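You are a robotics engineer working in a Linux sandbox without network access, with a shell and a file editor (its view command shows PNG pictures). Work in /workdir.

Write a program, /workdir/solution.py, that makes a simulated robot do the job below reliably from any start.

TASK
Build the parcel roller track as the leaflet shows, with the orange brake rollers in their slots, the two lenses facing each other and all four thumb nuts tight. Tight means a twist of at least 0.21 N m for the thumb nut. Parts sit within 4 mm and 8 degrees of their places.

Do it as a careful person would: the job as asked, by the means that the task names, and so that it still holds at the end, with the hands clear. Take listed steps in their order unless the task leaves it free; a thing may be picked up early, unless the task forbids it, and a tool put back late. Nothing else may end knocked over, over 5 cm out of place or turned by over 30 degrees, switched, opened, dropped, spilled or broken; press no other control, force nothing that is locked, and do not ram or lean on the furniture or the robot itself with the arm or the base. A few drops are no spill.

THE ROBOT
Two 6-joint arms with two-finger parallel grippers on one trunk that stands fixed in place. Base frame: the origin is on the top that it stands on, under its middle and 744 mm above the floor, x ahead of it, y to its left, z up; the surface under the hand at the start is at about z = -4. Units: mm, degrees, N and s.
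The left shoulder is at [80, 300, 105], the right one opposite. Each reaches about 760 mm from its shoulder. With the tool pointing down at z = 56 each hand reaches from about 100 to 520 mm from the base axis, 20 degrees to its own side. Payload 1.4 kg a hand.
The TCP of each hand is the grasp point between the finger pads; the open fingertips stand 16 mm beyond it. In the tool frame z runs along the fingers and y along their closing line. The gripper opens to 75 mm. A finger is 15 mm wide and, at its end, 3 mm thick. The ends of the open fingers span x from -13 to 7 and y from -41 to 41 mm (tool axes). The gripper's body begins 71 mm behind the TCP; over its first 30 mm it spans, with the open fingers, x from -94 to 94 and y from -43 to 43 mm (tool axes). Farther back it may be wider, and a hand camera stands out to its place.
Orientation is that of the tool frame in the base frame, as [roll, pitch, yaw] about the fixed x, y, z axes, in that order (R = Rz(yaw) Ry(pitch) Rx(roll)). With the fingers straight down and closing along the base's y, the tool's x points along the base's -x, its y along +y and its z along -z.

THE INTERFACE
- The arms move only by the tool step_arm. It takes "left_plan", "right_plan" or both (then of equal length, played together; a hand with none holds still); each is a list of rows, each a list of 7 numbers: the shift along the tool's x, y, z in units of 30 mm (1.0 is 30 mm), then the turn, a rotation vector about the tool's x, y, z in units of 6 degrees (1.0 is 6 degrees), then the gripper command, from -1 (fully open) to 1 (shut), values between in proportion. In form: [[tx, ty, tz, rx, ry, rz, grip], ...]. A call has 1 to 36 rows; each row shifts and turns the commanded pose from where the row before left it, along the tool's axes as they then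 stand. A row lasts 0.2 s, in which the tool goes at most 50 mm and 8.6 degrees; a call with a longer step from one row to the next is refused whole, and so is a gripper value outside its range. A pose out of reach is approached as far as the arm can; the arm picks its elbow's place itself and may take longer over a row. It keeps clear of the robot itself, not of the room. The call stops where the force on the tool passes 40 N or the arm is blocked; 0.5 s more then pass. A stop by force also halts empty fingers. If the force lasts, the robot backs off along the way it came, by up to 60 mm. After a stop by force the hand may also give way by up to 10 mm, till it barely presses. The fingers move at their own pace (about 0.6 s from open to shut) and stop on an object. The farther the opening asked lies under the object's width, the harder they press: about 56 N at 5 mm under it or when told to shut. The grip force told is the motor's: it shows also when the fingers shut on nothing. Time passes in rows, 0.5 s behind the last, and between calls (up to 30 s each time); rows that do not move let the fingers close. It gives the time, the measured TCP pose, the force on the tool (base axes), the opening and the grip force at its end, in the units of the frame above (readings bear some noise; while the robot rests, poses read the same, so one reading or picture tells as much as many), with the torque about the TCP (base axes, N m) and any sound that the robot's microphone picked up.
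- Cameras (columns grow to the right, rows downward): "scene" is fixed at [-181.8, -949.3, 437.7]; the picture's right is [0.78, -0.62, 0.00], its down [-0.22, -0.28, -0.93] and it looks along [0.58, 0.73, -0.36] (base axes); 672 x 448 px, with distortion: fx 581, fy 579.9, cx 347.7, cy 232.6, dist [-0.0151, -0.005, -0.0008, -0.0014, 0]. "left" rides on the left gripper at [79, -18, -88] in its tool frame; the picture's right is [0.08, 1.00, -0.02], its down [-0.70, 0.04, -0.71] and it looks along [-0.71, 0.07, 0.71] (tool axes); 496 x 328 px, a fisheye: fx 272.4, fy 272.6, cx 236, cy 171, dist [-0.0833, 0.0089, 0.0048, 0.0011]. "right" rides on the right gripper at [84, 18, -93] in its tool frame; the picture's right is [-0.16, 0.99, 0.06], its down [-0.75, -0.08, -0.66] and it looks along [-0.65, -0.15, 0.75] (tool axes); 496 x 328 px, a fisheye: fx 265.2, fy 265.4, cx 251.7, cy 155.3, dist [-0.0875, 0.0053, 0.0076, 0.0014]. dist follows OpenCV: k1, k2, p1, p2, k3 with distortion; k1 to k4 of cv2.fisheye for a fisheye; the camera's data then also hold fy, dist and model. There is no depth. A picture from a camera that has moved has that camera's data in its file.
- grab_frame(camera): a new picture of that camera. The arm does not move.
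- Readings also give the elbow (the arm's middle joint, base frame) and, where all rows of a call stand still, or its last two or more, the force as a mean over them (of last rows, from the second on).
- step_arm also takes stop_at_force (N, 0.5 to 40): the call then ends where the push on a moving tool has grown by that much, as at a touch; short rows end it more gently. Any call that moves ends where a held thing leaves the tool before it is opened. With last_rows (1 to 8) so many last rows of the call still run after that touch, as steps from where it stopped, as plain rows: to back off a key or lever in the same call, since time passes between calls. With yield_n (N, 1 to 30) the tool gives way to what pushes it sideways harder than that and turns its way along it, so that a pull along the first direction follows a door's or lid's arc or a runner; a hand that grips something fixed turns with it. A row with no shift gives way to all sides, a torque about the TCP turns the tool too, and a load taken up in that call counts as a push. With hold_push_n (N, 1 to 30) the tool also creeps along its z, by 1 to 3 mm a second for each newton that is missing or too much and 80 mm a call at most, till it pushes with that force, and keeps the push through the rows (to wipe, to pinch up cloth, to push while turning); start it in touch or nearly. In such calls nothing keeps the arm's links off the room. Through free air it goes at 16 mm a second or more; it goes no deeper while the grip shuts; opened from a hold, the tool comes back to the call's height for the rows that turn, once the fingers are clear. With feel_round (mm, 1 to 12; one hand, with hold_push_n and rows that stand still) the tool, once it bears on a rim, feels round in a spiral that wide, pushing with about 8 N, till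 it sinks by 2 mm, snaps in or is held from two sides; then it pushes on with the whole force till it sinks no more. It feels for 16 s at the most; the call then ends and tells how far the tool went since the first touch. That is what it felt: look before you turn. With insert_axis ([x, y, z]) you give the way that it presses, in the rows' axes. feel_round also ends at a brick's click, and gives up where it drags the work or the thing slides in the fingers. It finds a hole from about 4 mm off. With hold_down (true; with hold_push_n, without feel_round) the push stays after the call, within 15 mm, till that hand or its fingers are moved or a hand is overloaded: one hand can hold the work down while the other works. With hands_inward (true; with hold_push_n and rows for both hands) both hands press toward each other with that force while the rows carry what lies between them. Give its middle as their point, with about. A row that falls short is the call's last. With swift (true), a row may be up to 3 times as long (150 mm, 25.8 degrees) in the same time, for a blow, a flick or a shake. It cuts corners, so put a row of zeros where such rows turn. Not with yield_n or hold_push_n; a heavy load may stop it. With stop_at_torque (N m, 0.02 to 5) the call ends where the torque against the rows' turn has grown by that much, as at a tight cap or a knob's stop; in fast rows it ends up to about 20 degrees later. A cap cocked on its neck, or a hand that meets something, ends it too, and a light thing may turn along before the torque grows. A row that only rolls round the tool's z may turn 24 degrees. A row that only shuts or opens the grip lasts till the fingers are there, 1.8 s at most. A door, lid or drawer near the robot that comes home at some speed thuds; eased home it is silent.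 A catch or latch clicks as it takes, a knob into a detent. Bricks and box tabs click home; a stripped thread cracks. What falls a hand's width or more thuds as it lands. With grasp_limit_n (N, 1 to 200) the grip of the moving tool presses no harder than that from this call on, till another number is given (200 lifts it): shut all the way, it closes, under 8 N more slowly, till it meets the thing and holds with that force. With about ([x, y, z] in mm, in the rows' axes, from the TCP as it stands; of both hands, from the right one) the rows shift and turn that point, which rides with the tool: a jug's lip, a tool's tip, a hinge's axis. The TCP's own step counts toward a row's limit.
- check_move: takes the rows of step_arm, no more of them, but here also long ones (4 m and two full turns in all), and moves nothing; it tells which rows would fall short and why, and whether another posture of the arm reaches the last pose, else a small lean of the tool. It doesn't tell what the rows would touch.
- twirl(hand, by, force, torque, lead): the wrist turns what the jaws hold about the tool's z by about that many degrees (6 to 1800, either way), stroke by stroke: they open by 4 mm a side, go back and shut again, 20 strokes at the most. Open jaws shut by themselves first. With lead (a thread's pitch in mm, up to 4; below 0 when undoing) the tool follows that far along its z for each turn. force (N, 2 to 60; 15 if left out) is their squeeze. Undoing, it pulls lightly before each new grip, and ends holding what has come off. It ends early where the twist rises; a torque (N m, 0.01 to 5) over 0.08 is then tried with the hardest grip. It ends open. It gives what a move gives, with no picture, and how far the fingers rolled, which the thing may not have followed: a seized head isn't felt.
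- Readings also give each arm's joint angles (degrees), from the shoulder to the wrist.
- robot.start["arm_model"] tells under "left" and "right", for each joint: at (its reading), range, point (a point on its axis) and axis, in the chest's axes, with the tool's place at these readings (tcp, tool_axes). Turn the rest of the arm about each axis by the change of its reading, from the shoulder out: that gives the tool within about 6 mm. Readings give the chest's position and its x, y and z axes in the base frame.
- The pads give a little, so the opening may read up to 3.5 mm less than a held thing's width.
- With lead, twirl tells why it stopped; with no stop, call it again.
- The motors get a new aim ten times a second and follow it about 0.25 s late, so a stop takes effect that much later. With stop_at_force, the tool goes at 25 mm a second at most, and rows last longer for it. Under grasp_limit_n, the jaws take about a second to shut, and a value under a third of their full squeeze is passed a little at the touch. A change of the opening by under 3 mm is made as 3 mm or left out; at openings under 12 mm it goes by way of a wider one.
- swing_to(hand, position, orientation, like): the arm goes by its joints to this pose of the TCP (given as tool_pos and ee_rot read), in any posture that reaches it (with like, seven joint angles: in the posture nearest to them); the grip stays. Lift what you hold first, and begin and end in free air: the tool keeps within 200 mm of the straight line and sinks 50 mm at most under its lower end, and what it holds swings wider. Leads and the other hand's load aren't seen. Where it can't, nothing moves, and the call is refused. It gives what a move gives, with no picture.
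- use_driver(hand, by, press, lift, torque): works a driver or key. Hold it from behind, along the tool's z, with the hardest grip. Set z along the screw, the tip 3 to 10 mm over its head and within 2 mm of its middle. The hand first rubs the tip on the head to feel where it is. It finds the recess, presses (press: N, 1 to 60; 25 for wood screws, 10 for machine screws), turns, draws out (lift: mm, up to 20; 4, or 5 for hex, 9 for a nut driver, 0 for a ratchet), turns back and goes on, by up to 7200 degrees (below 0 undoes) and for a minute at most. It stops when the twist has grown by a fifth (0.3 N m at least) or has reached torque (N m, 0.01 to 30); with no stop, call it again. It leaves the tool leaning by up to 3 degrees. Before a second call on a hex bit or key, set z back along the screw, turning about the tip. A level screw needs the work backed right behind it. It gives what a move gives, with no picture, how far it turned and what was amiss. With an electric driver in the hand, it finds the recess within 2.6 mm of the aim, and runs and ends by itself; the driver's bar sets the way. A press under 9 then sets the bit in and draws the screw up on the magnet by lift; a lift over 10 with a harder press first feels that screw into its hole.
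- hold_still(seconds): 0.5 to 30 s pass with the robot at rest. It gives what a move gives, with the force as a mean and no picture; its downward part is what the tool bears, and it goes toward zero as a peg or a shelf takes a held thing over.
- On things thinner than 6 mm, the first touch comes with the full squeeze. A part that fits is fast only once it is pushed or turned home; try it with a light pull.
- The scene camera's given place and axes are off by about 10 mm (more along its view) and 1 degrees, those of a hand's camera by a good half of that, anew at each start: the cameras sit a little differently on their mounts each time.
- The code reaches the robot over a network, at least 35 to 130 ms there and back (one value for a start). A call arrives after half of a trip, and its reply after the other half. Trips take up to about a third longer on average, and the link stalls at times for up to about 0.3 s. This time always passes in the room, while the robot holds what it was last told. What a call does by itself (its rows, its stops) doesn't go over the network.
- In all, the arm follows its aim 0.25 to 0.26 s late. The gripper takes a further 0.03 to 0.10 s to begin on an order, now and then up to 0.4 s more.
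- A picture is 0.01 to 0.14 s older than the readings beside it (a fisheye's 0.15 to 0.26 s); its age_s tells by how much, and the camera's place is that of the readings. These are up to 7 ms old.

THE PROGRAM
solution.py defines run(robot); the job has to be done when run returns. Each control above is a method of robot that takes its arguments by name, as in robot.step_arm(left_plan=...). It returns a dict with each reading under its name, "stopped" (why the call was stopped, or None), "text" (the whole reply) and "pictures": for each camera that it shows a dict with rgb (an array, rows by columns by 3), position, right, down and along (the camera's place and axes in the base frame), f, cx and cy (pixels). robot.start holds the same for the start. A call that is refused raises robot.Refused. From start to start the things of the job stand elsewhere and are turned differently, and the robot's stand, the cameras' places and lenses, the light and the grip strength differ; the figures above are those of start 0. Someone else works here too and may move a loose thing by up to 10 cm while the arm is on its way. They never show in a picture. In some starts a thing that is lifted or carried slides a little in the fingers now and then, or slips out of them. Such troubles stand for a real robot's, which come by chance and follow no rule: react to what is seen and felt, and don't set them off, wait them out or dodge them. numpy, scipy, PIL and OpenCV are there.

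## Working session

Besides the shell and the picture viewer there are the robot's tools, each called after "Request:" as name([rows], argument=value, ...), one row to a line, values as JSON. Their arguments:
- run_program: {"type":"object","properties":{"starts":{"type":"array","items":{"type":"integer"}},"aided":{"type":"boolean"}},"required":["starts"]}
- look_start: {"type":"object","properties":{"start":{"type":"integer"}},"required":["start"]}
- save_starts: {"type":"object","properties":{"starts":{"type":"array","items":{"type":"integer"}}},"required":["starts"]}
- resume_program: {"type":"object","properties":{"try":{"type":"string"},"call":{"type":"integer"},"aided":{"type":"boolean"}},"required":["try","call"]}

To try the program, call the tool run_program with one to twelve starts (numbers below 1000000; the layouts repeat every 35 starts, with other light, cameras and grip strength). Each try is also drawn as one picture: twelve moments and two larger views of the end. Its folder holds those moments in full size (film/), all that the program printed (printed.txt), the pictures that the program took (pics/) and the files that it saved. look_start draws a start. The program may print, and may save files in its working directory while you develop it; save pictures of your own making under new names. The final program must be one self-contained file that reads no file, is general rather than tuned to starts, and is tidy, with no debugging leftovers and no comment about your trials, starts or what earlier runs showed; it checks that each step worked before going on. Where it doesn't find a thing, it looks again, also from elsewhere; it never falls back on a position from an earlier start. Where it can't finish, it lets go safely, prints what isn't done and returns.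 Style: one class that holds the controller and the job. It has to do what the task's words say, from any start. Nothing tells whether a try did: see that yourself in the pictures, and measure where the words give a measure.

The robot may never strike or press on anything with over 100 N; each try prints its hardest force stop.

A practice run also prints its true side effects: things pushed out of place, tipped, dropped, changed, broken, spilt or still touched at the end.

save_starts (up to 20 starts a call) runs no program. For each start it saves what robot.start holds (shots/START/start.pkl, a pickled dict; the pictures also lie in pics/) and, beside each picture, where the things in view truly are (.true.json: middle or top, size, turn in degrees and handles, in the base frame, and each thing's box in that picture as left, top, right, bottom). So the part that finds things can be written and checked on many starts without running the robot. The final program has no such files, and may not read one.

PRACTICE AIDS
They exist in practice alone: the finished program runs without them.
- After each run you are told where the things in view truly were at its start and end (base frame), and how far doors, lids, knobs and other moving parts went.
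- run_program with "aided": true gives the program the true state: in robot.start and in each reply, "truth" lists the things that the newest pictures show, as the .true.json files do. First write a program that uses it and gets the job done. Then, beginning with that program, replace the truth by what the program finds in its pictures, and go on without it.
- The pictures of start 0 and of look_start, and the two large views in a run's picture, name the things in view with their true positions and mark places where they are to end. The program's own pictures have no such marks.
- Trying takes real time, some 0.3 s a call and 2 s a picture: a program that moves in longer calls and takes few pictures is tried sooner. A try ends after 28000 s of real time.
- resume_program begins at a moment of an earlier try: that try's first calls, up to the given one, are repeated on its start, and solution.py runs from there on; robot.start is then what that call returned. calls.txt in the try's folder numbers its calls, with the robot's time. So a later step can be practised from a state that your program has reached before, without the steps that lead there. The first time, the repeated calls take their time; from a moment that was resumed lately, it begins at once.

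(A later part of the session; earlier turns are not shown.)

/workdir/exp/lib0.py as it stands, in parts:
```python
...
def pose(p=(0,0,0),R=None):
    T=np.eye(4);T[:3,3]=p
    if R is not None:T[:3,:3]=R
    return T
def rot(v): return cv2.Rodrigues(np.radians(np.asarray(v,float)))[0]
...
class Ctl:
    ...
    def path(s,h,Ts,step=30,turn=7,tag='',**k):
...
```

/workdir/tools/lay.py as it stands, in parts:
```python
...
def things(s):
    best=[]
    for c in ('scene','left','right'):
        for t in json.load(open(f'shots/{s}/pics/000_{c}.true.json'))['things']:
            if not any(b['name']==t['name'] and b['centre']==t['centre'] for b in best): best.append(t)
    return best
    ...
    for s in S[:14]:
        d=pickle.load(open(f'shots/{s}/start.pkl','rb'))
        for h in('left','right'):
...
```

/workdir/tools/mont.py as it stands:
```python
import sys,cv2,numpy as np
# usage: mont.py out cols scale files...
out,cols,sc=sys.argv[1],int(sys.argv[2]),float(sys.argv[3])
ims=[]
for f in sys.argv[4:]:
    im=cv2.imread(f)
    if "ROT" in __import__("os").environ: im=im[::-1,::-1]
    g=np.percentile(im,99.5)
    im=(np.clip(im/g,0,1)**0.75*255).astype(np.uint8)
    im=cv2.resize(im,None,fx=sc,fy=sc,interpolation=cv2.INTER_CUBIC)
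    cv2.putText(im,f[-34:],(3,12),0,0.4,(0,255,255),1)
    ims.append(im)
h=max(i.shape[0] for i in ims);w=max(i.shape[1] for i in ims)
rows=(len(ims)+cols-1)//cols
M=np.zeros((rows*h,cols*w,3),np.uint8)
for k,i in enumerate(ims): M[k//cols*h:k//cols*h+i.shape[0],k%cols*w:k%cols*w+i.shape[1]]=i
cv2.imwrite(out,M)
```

View /workdir/tmp/a.png

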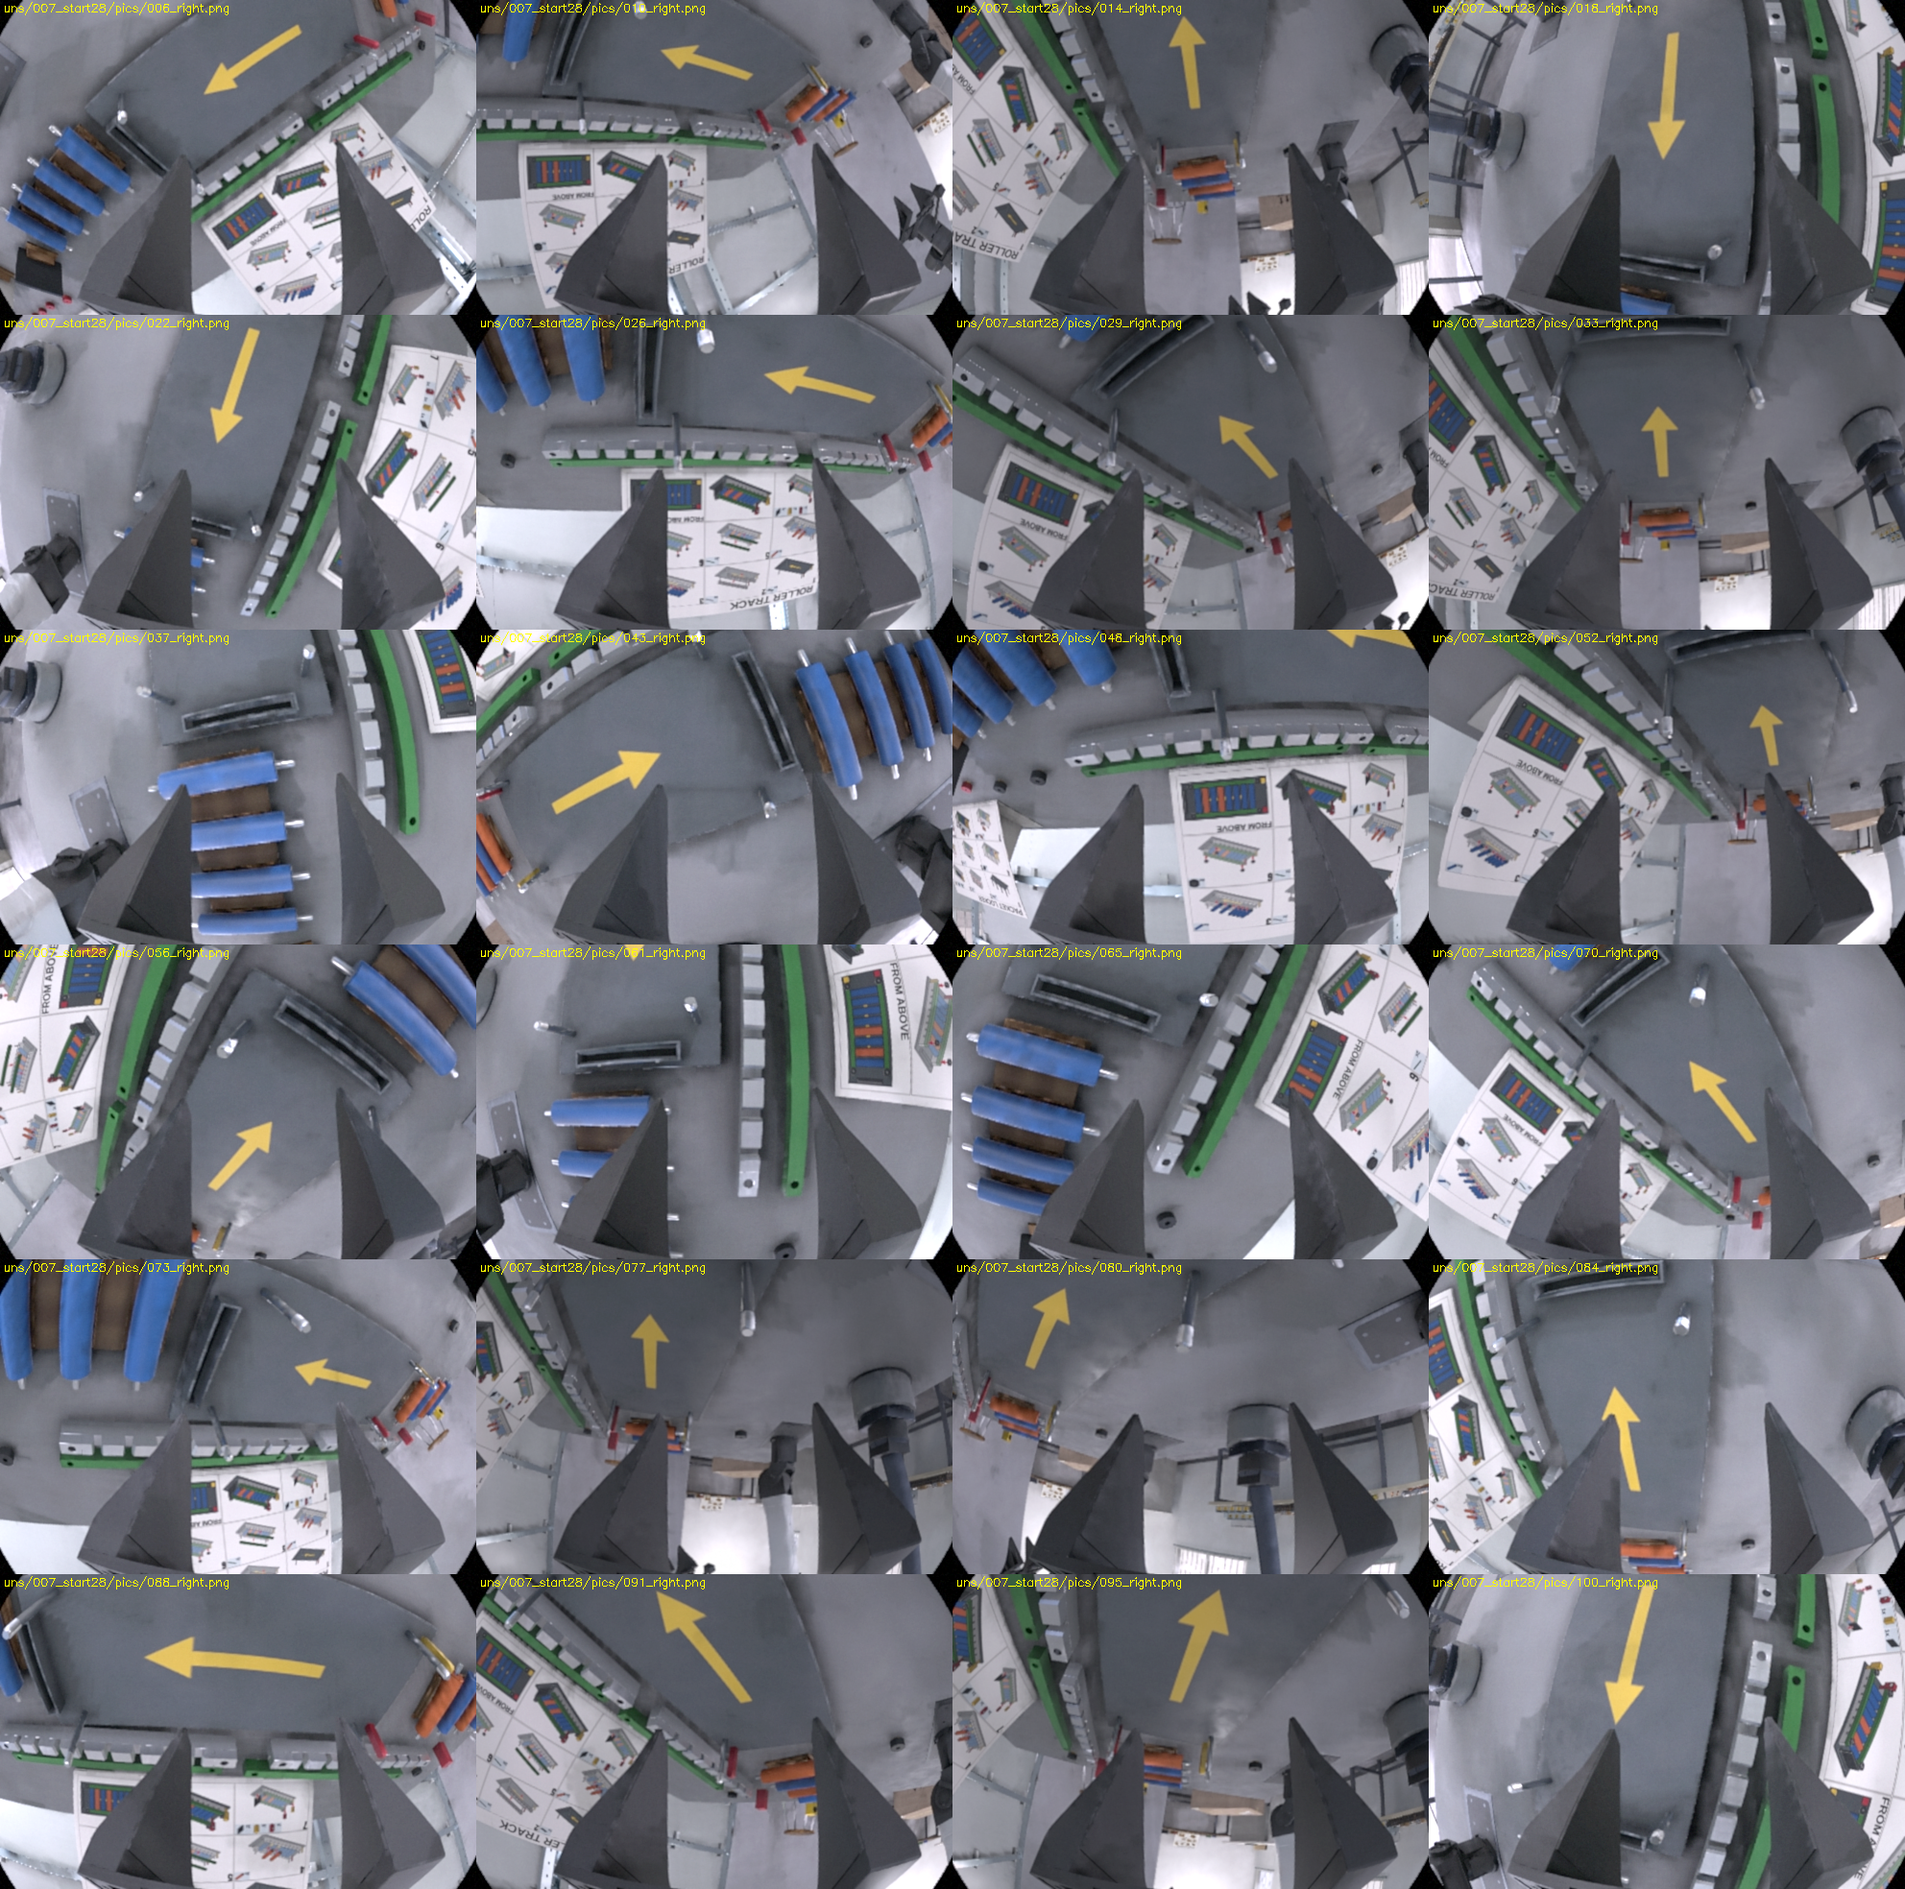

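```bash
cd /workdir; python3 tools/mont.py tmp/a.png 4 1 $(ls runs/007_start19/pics/*left.png | tail -n +7 | head -14 | awk 'NR%2') $(ls runs/007_start19/pics/*left.png | tail -n 9) $(ls runs/007_start19/pics/*right.png | tail -n 12 | awk 'NR<4||NR>7')
```

```text
(no output)
```

View /workdir/tmp/a.png

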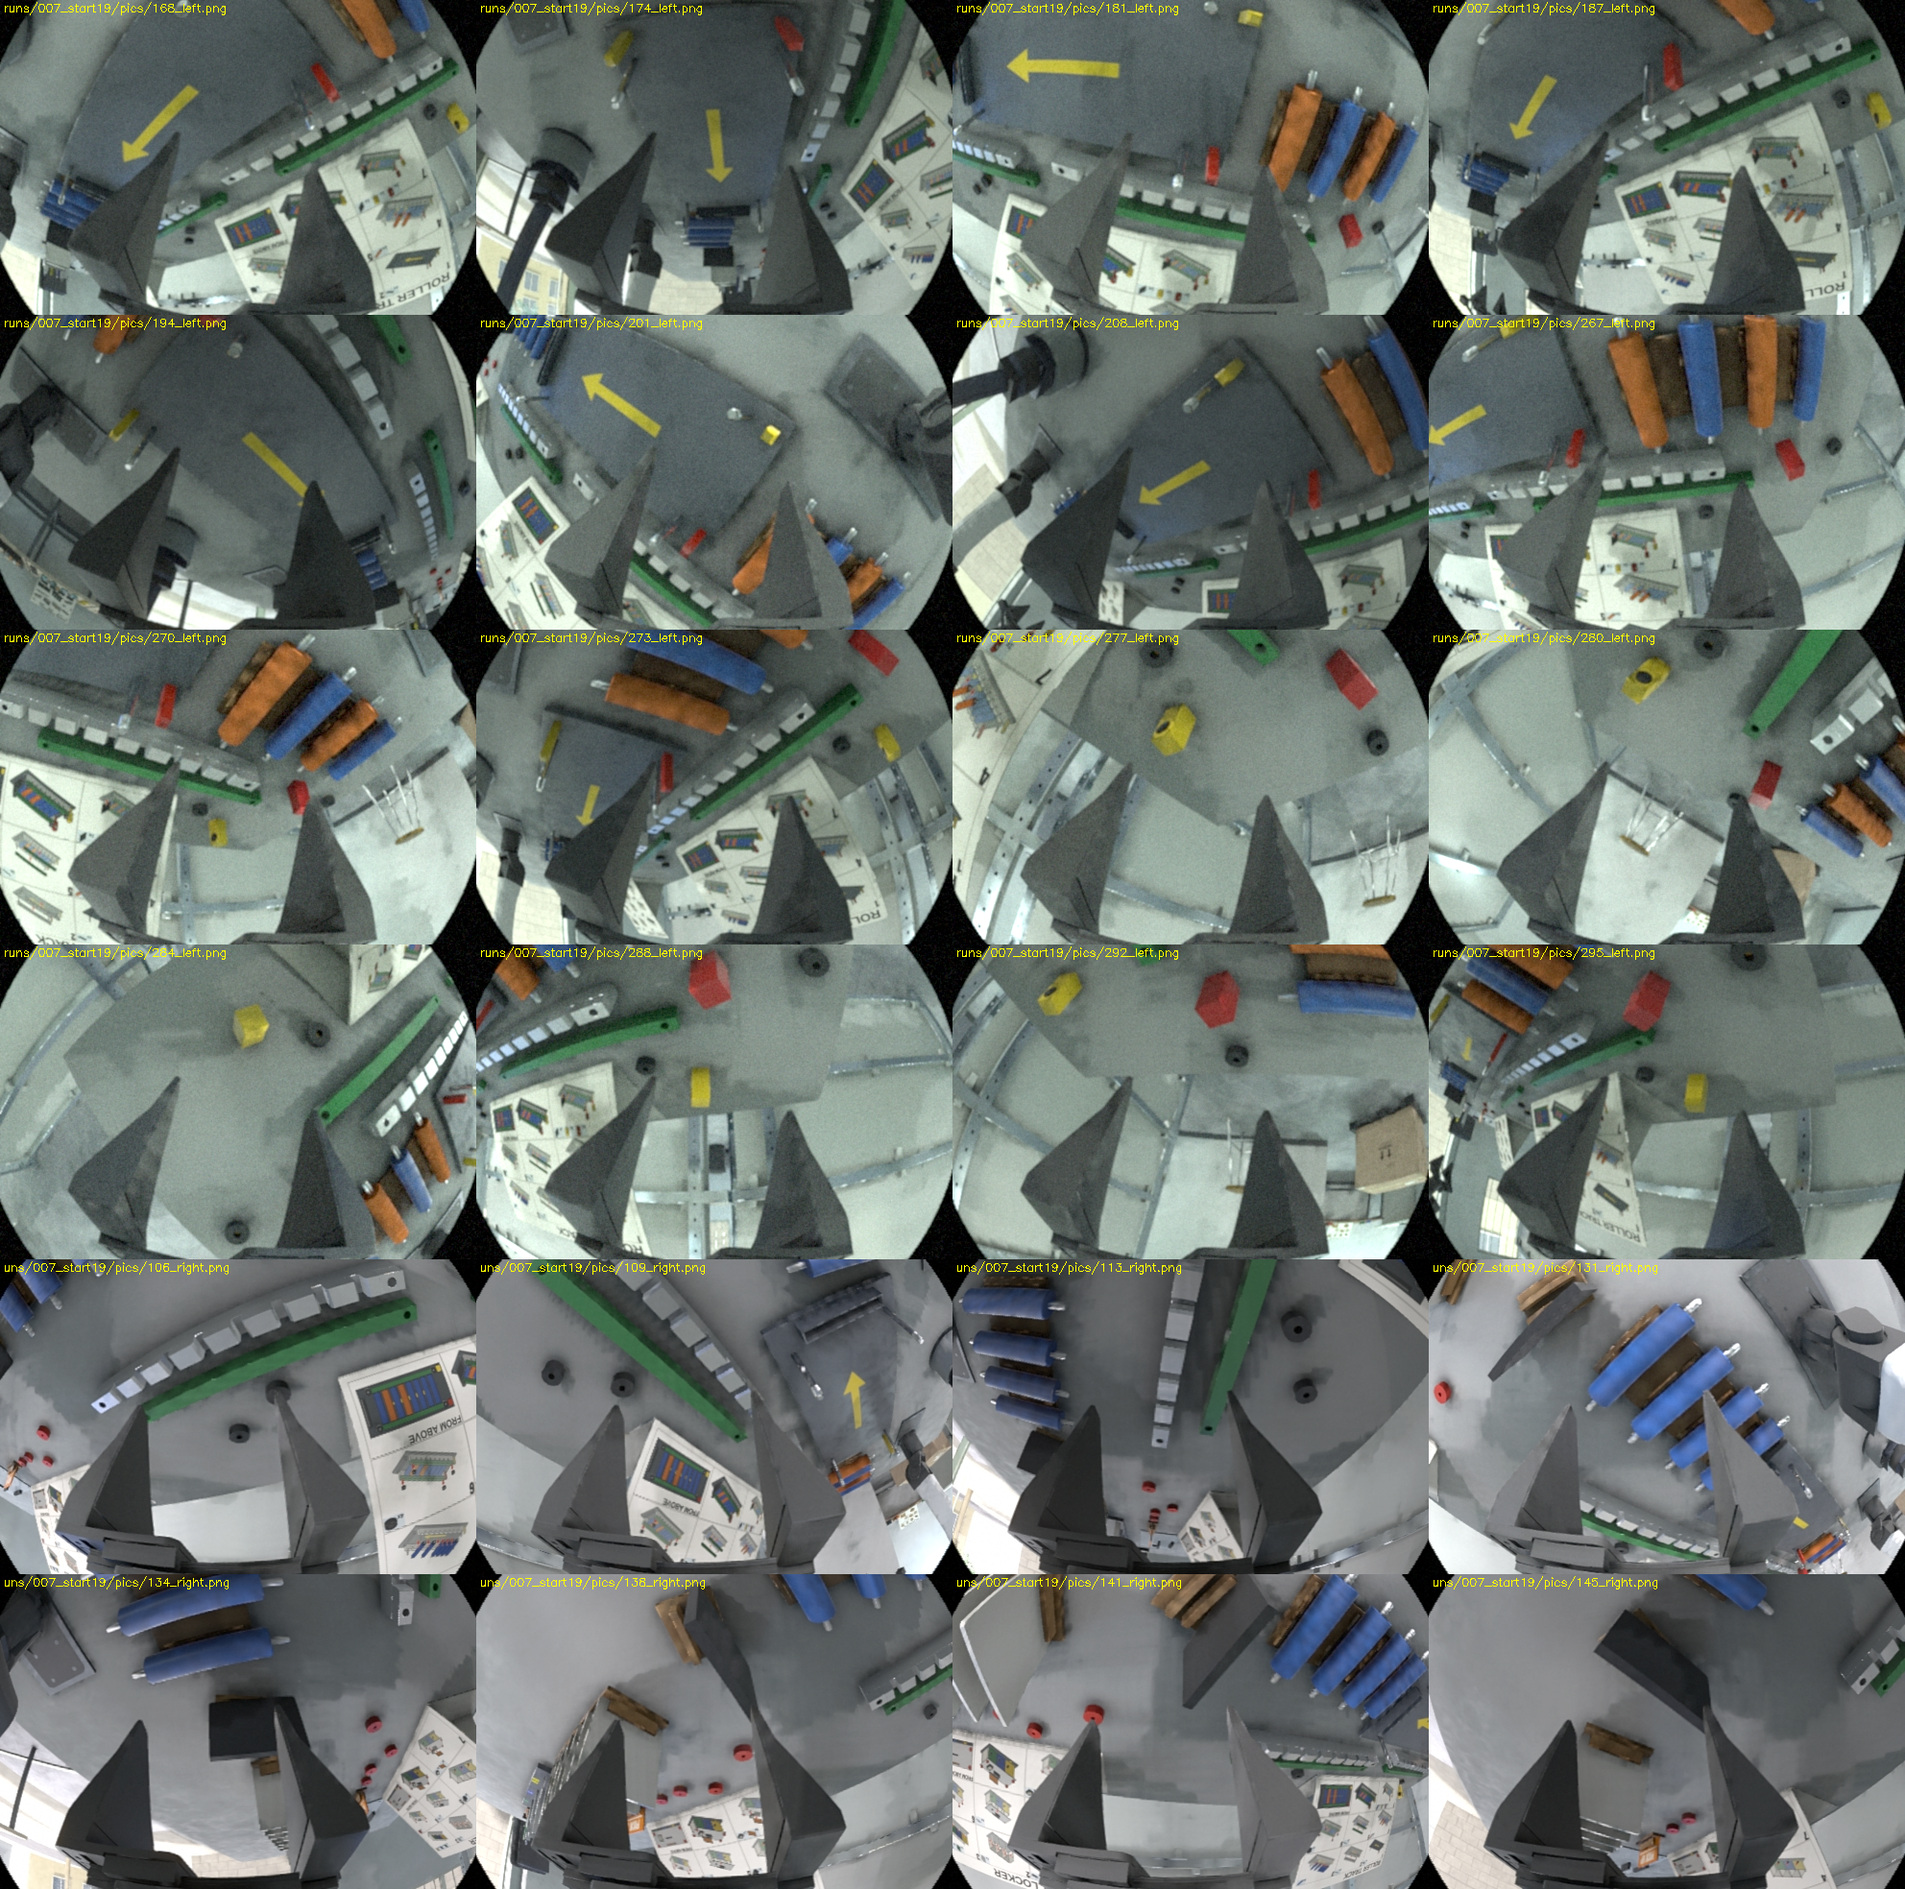

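```bash
cd /workdir; cat > exp/v0.py <<'E'
import sys;sys.path.insert(0,'exp')
from lib0 import *
np.set_printoptions(precision=2,suppress=True,linewidth=200)
def camT(p): return pose(p['position'],Ro.from_matrix(np.c_[p['right'],p['down'],p['along']]).as_matrix())
def proj(p,T,X):
    v=(np.asarray(X,float)-T[:3,3])@T[:3,:3];r=np.hypot(v[...,0],v[...,1])+1e-9;th=np.arctan2(r,v[...,2]);k=p['dist'];t2=np.minimum(th,1.5)**2
    d=th*(1+t2*(k[0]+t2*(k[1]+t2*(k[2]+t2*k[3]))))/r
    return np.stack([p['cx']+p['f']*d*v[...,0],p['cy']+p['fy']*d*v[...,1]],-1)
def show(im):
    g=np.percentile(im,99.5);return (np.clip(im/g,0,1)**0.75*255).astype(np.uint8)[...,::-1].copy()
def ortho(p,T,F,w,h,res):
    x,y=np.meshgrid(np.arange(-w,w,res),np.arange(h,-h,-res));X=np.stack([x,y,0*x],-1)@F[:3,:3].T+F[:3,3]
    uv=proj(p,T,X).astype(np.float32);return cv2.remap(p['rgb'],uv[...,0],uv[...,1],cv2.INTER_CUBIC)
E
cat > exp/an2.py <<'E'
from v0 import *
out=[]
def crop(f,x,y,r=40,z=6):
    im=cv2.imread(f)[...,::-1];im=cv2.copyMakeBorder(im,r,r,r,r,0)[y:y+2*r,x:x+2*r]
    out.append(cv2.resize(show(im),(480,480),interpolation=cv2.INTER_CUBIC))
for st in (11,12):
    d=pickle.load(open(f'runs/007_start{st}/rec.pkl','rb'))
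    b=[t for t in d['pics'][0]['truth'] if t['name']=='track base'][0]
    B=pose([*b['centre'][:2],b['foot_top_z'][0]],rot([0,0,b['yaw']]))
    for P in ([160,68,55],[160,-68,55],[-170,68,50],[-170,-68,50]):
        X=(B@[*P,1])[:3];c=[]
        for p in d['pics']:
            uv=proj(p,camT(p),X)
            if 50<uv[0]<450 and 35<uv[1]<150:c.append((np.linalg.norm(X-p['position']),uv,p))
        c.sort(key=lambda a:a[0])
        for _,uv,p in c[:2]:
            r=55;x,y=uv.astype(int);im=cv2.copyMakeBorder(p['rgb'],r,r,r,r,0)[y:y+2*r,x:x+2*r][::-1,::-1]
            out.append(cv2.resize(show(im),(480,480),interpolation=cv2.INTER_CUBIC))
cv2.imwrite('tmp/a.png',np.vstack([np.hstack(out[i:i+4]) for i in range(0,16,4)]))
E
PYTHONPATH=exp python3 exp/an2.py
```

```text
Traceback (most recent call last):
  File "/workdir/exp/an2.py", line 1, in <module>
    from v0 import *
  File "/workdir/exp/v0.py", line 2, in <module>
    from lib0 import *
  File "/workdir/exp/lib0.py", line 1, in <module>
    import numpy as np, time, pickle, cv2
ModuleNotFoundError: No module named 'cv2'
```

View /workdir/tmp/a.png

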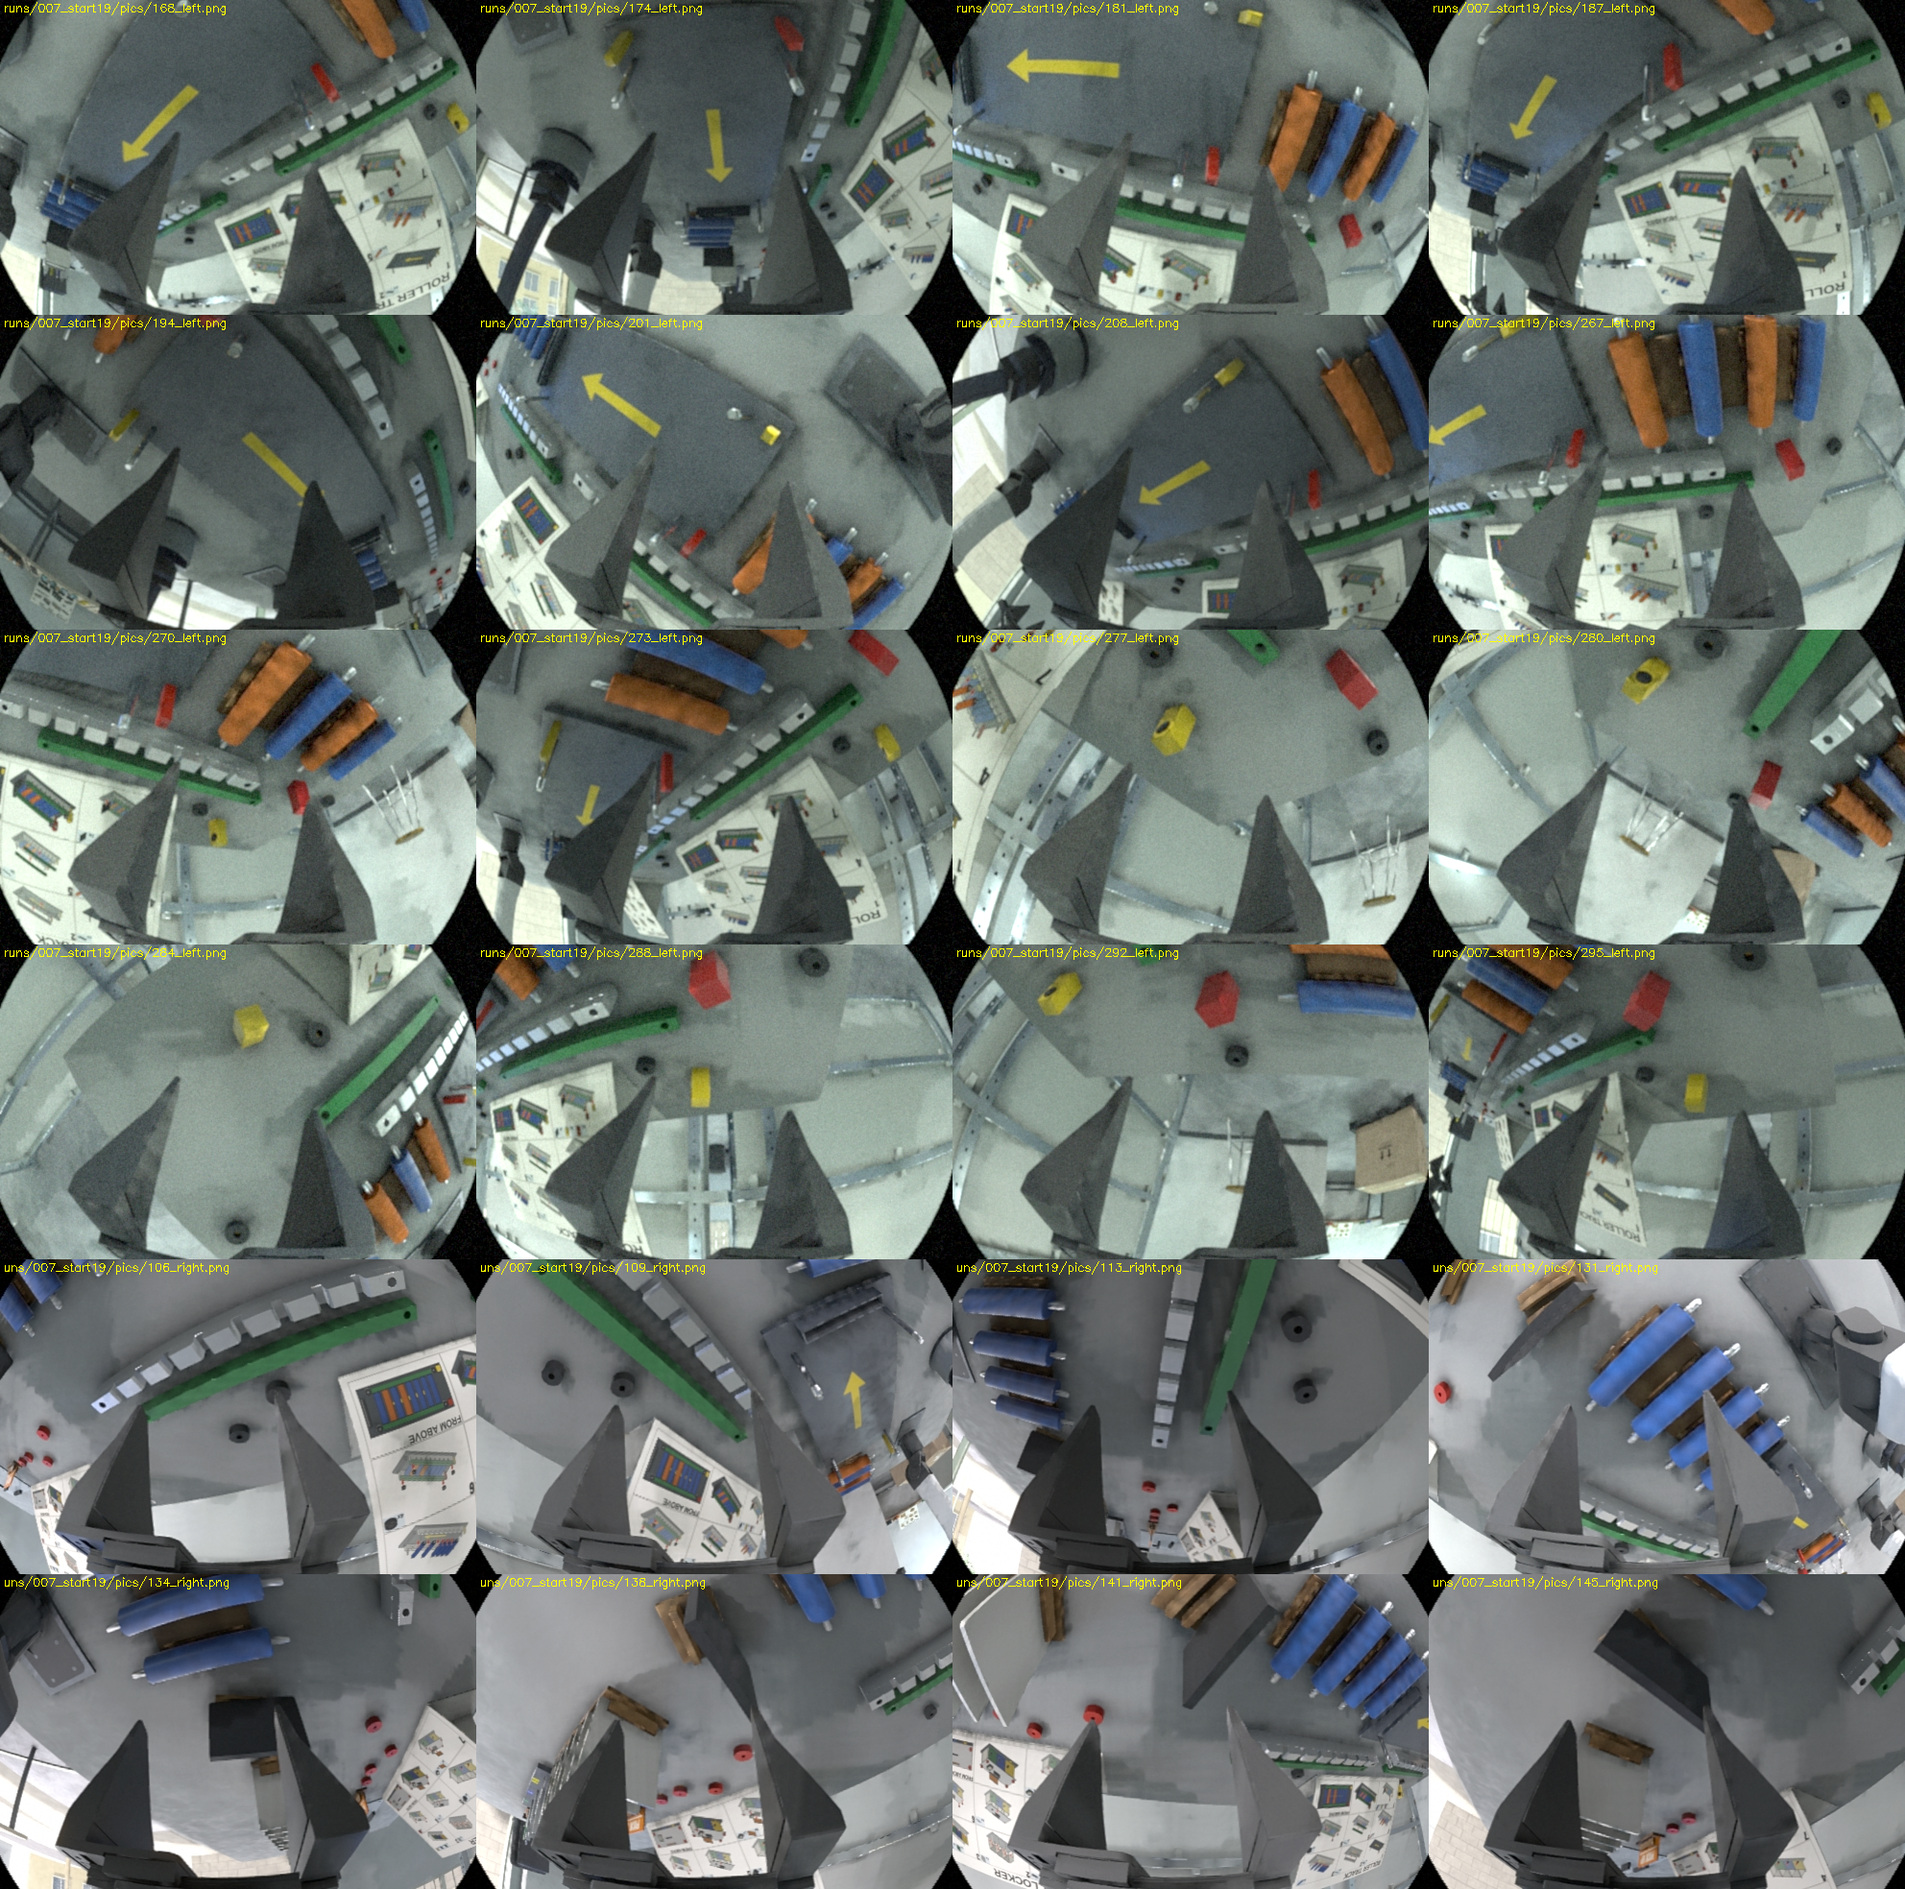

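```bash
cd /workdir; rm tmp/a.png; sed -i 's/(480,480)/(360,360)/g' exp/an2.py; python3 exp/an2.py
```

```text
(no output)
```

View /workdir/tmp/a.png

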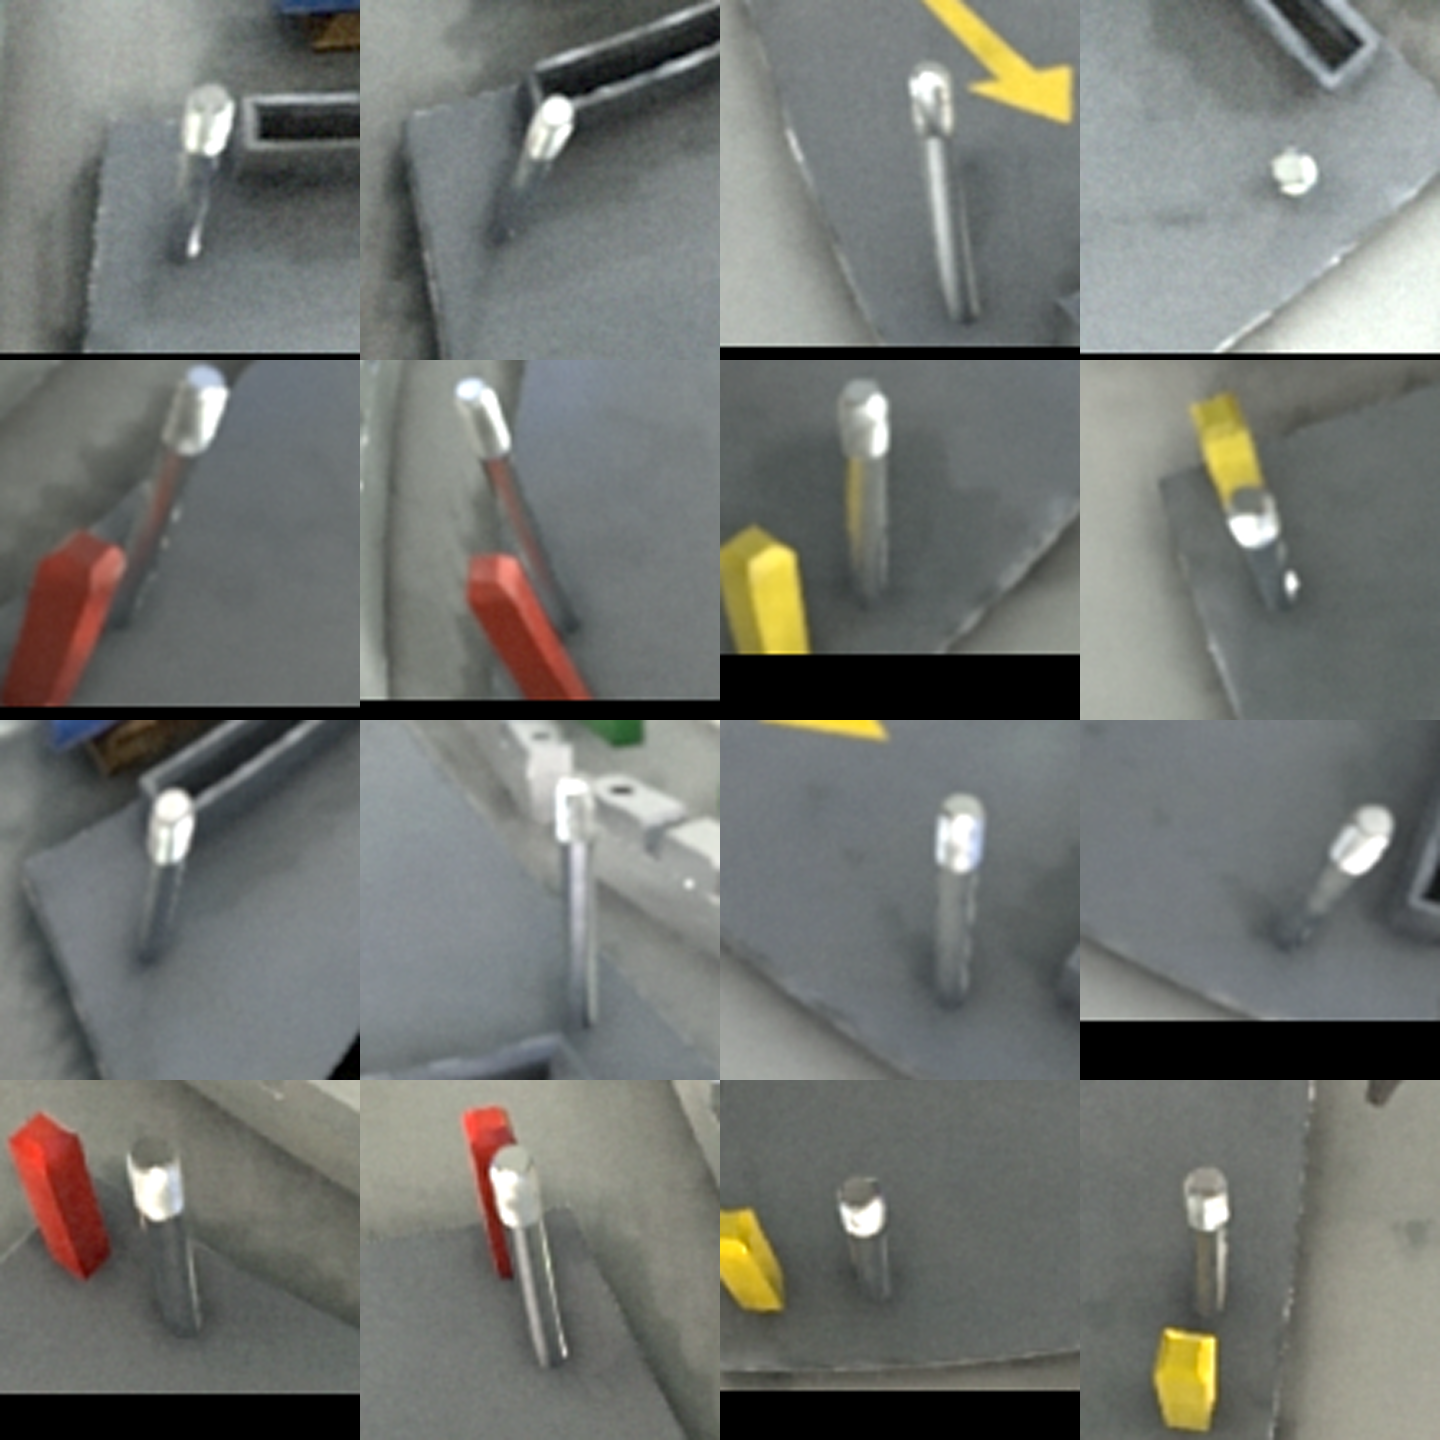

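```bash
cd /workdir; cat > exp/an3.py <<'E'
from v0 import *
out=[]
d=pickle.load(open(f'runs/007_start11/rec.pkl','rb'))
tr=d['pics'][0]['truth']
def grid(im,w,h,res):
    im=show(im)
    for x in range(-w,w,20):
        cv2.line(im,(int((x+w)/res),0),(int((x+w)/res),8),(0,0,255),1);cv2.putText(im,str(x),(int((x+w)/res)-12,20),0,0.35,(0,0,255),1)
    for y in range(-h,h,20):
        cv2.line(im,(0,int((h-y)/res)),(8,int((h-y)/res)),(0,0,255),1);cv2.putText(im,str(y),(10,int((h-y)/res)+3),0,0.35,(0,0,255),1)
    return im
def F(t,z): return pose([*t['centre'][:2],z],rot([0,0,t['yaw']]))
for i in (0,4,24): p=d['pics'][i];out.append(grid(ortho(p,camT(p),F(tr[0],8),240,100,.3),240,100,.3))
out=out[:1]
p=d['pics'][41];out.append(grid(ortho(p,camT(p),F(tr[0],8),240,100,.3),240,100,.3))
import json
for s,h,k in ((2,'right',3),(1,'left',1)):
  p=pickle.load(open(f'shots/{s}/start.pkl','rb'))['pictures'][h];t=json.load(open(f'shots/{s}/pics/000_{h}.true.json'))['things'][k];print(t)
  out.append(grid(ortho(p,camT(p),F(t,t['foot_top_z'][1]),240,40,.3),240,40,.3))
cv2.imwrite('tmp/a.png',np.vstack(out))
for s in (10,22): print([t for c in('scene','left','right') for t in json.load(open(f'shots/{s}/pics/000_{c}.true.json'))['things'] if 'nut' in t['name']])
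E
python3 exp/an3.py
```

```text
{'name': 'slotted rail', 'centre': [369.0, -305.0, 15.0], 'size': [350.0, 19.0, 35.0], 'yaw': -102.0, 'tilt': 0, 'foot_top_z': [-2.0, 33.0], 'box': [33, 43, 434, 107]}
{'name': 'slotted rail', 'centre': [370.0, 209.0, 10.0], 'size': [349.0, 18.0, 35.0], 'yaw': -87.0, 'tilt': 0, 'foot_top_z': [-7.0, 27.0], 'box': [2, 27, 397, 124]}
[{'name': 'thumb nut', 'centre': [38.0, 454.0, 2.0], 'size': [29.0, 29.0, 17.0], 'yaw': -178.0, 'tilt': 0, 'foot_top_z': [-7.0, 10.0], 'box': [123, 126, 135, 137]}, {'name': 'thumb nut', 'centre': [38.0, 454.0, 2.0], 'size': [29.0, 29.0, 17.0], 'yaw': -178.0, 'tilt': 0, 'foot_top_z': [-7.0, 10.0]}, {'name': 'thumb nut', 'centre': [38.0, 454.0, 2.0], 'size': [29.0, 29.0, 17.0], 'yaw': -178.0, 'tilt': 0, 'foot_top_z': [-7.0, 10.0]}]
[{'name': 'thumb nut', 'centre': [290.0, 494.0, -1.0], 'size': [28.0, 28.0, 16.0], 'yaw': 15.0, 'tilt': 0, 'foot_top_z': [-9.0, 8.0], 'box': [168, 81, 179, 91]}, {'name': 'thumb nut', 'centre': [290.0, 494.0, -1.0], 'size': [28.0, 28.0, 16.0], 'yaw': 15.0, 'tilt': 0, 'foot_top_z': [-9.0, 8.0], 'box': [441, 42, 475, 83]}, {'name': 'thumb nut', 'centre': [290.0, 494.0, -1.0], 'size': [28.0, 28.0, 16.0], 'yaw': 15.0, 'tilt': 0, 'foot_top_z': [-9.0, 8.0]}]
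```

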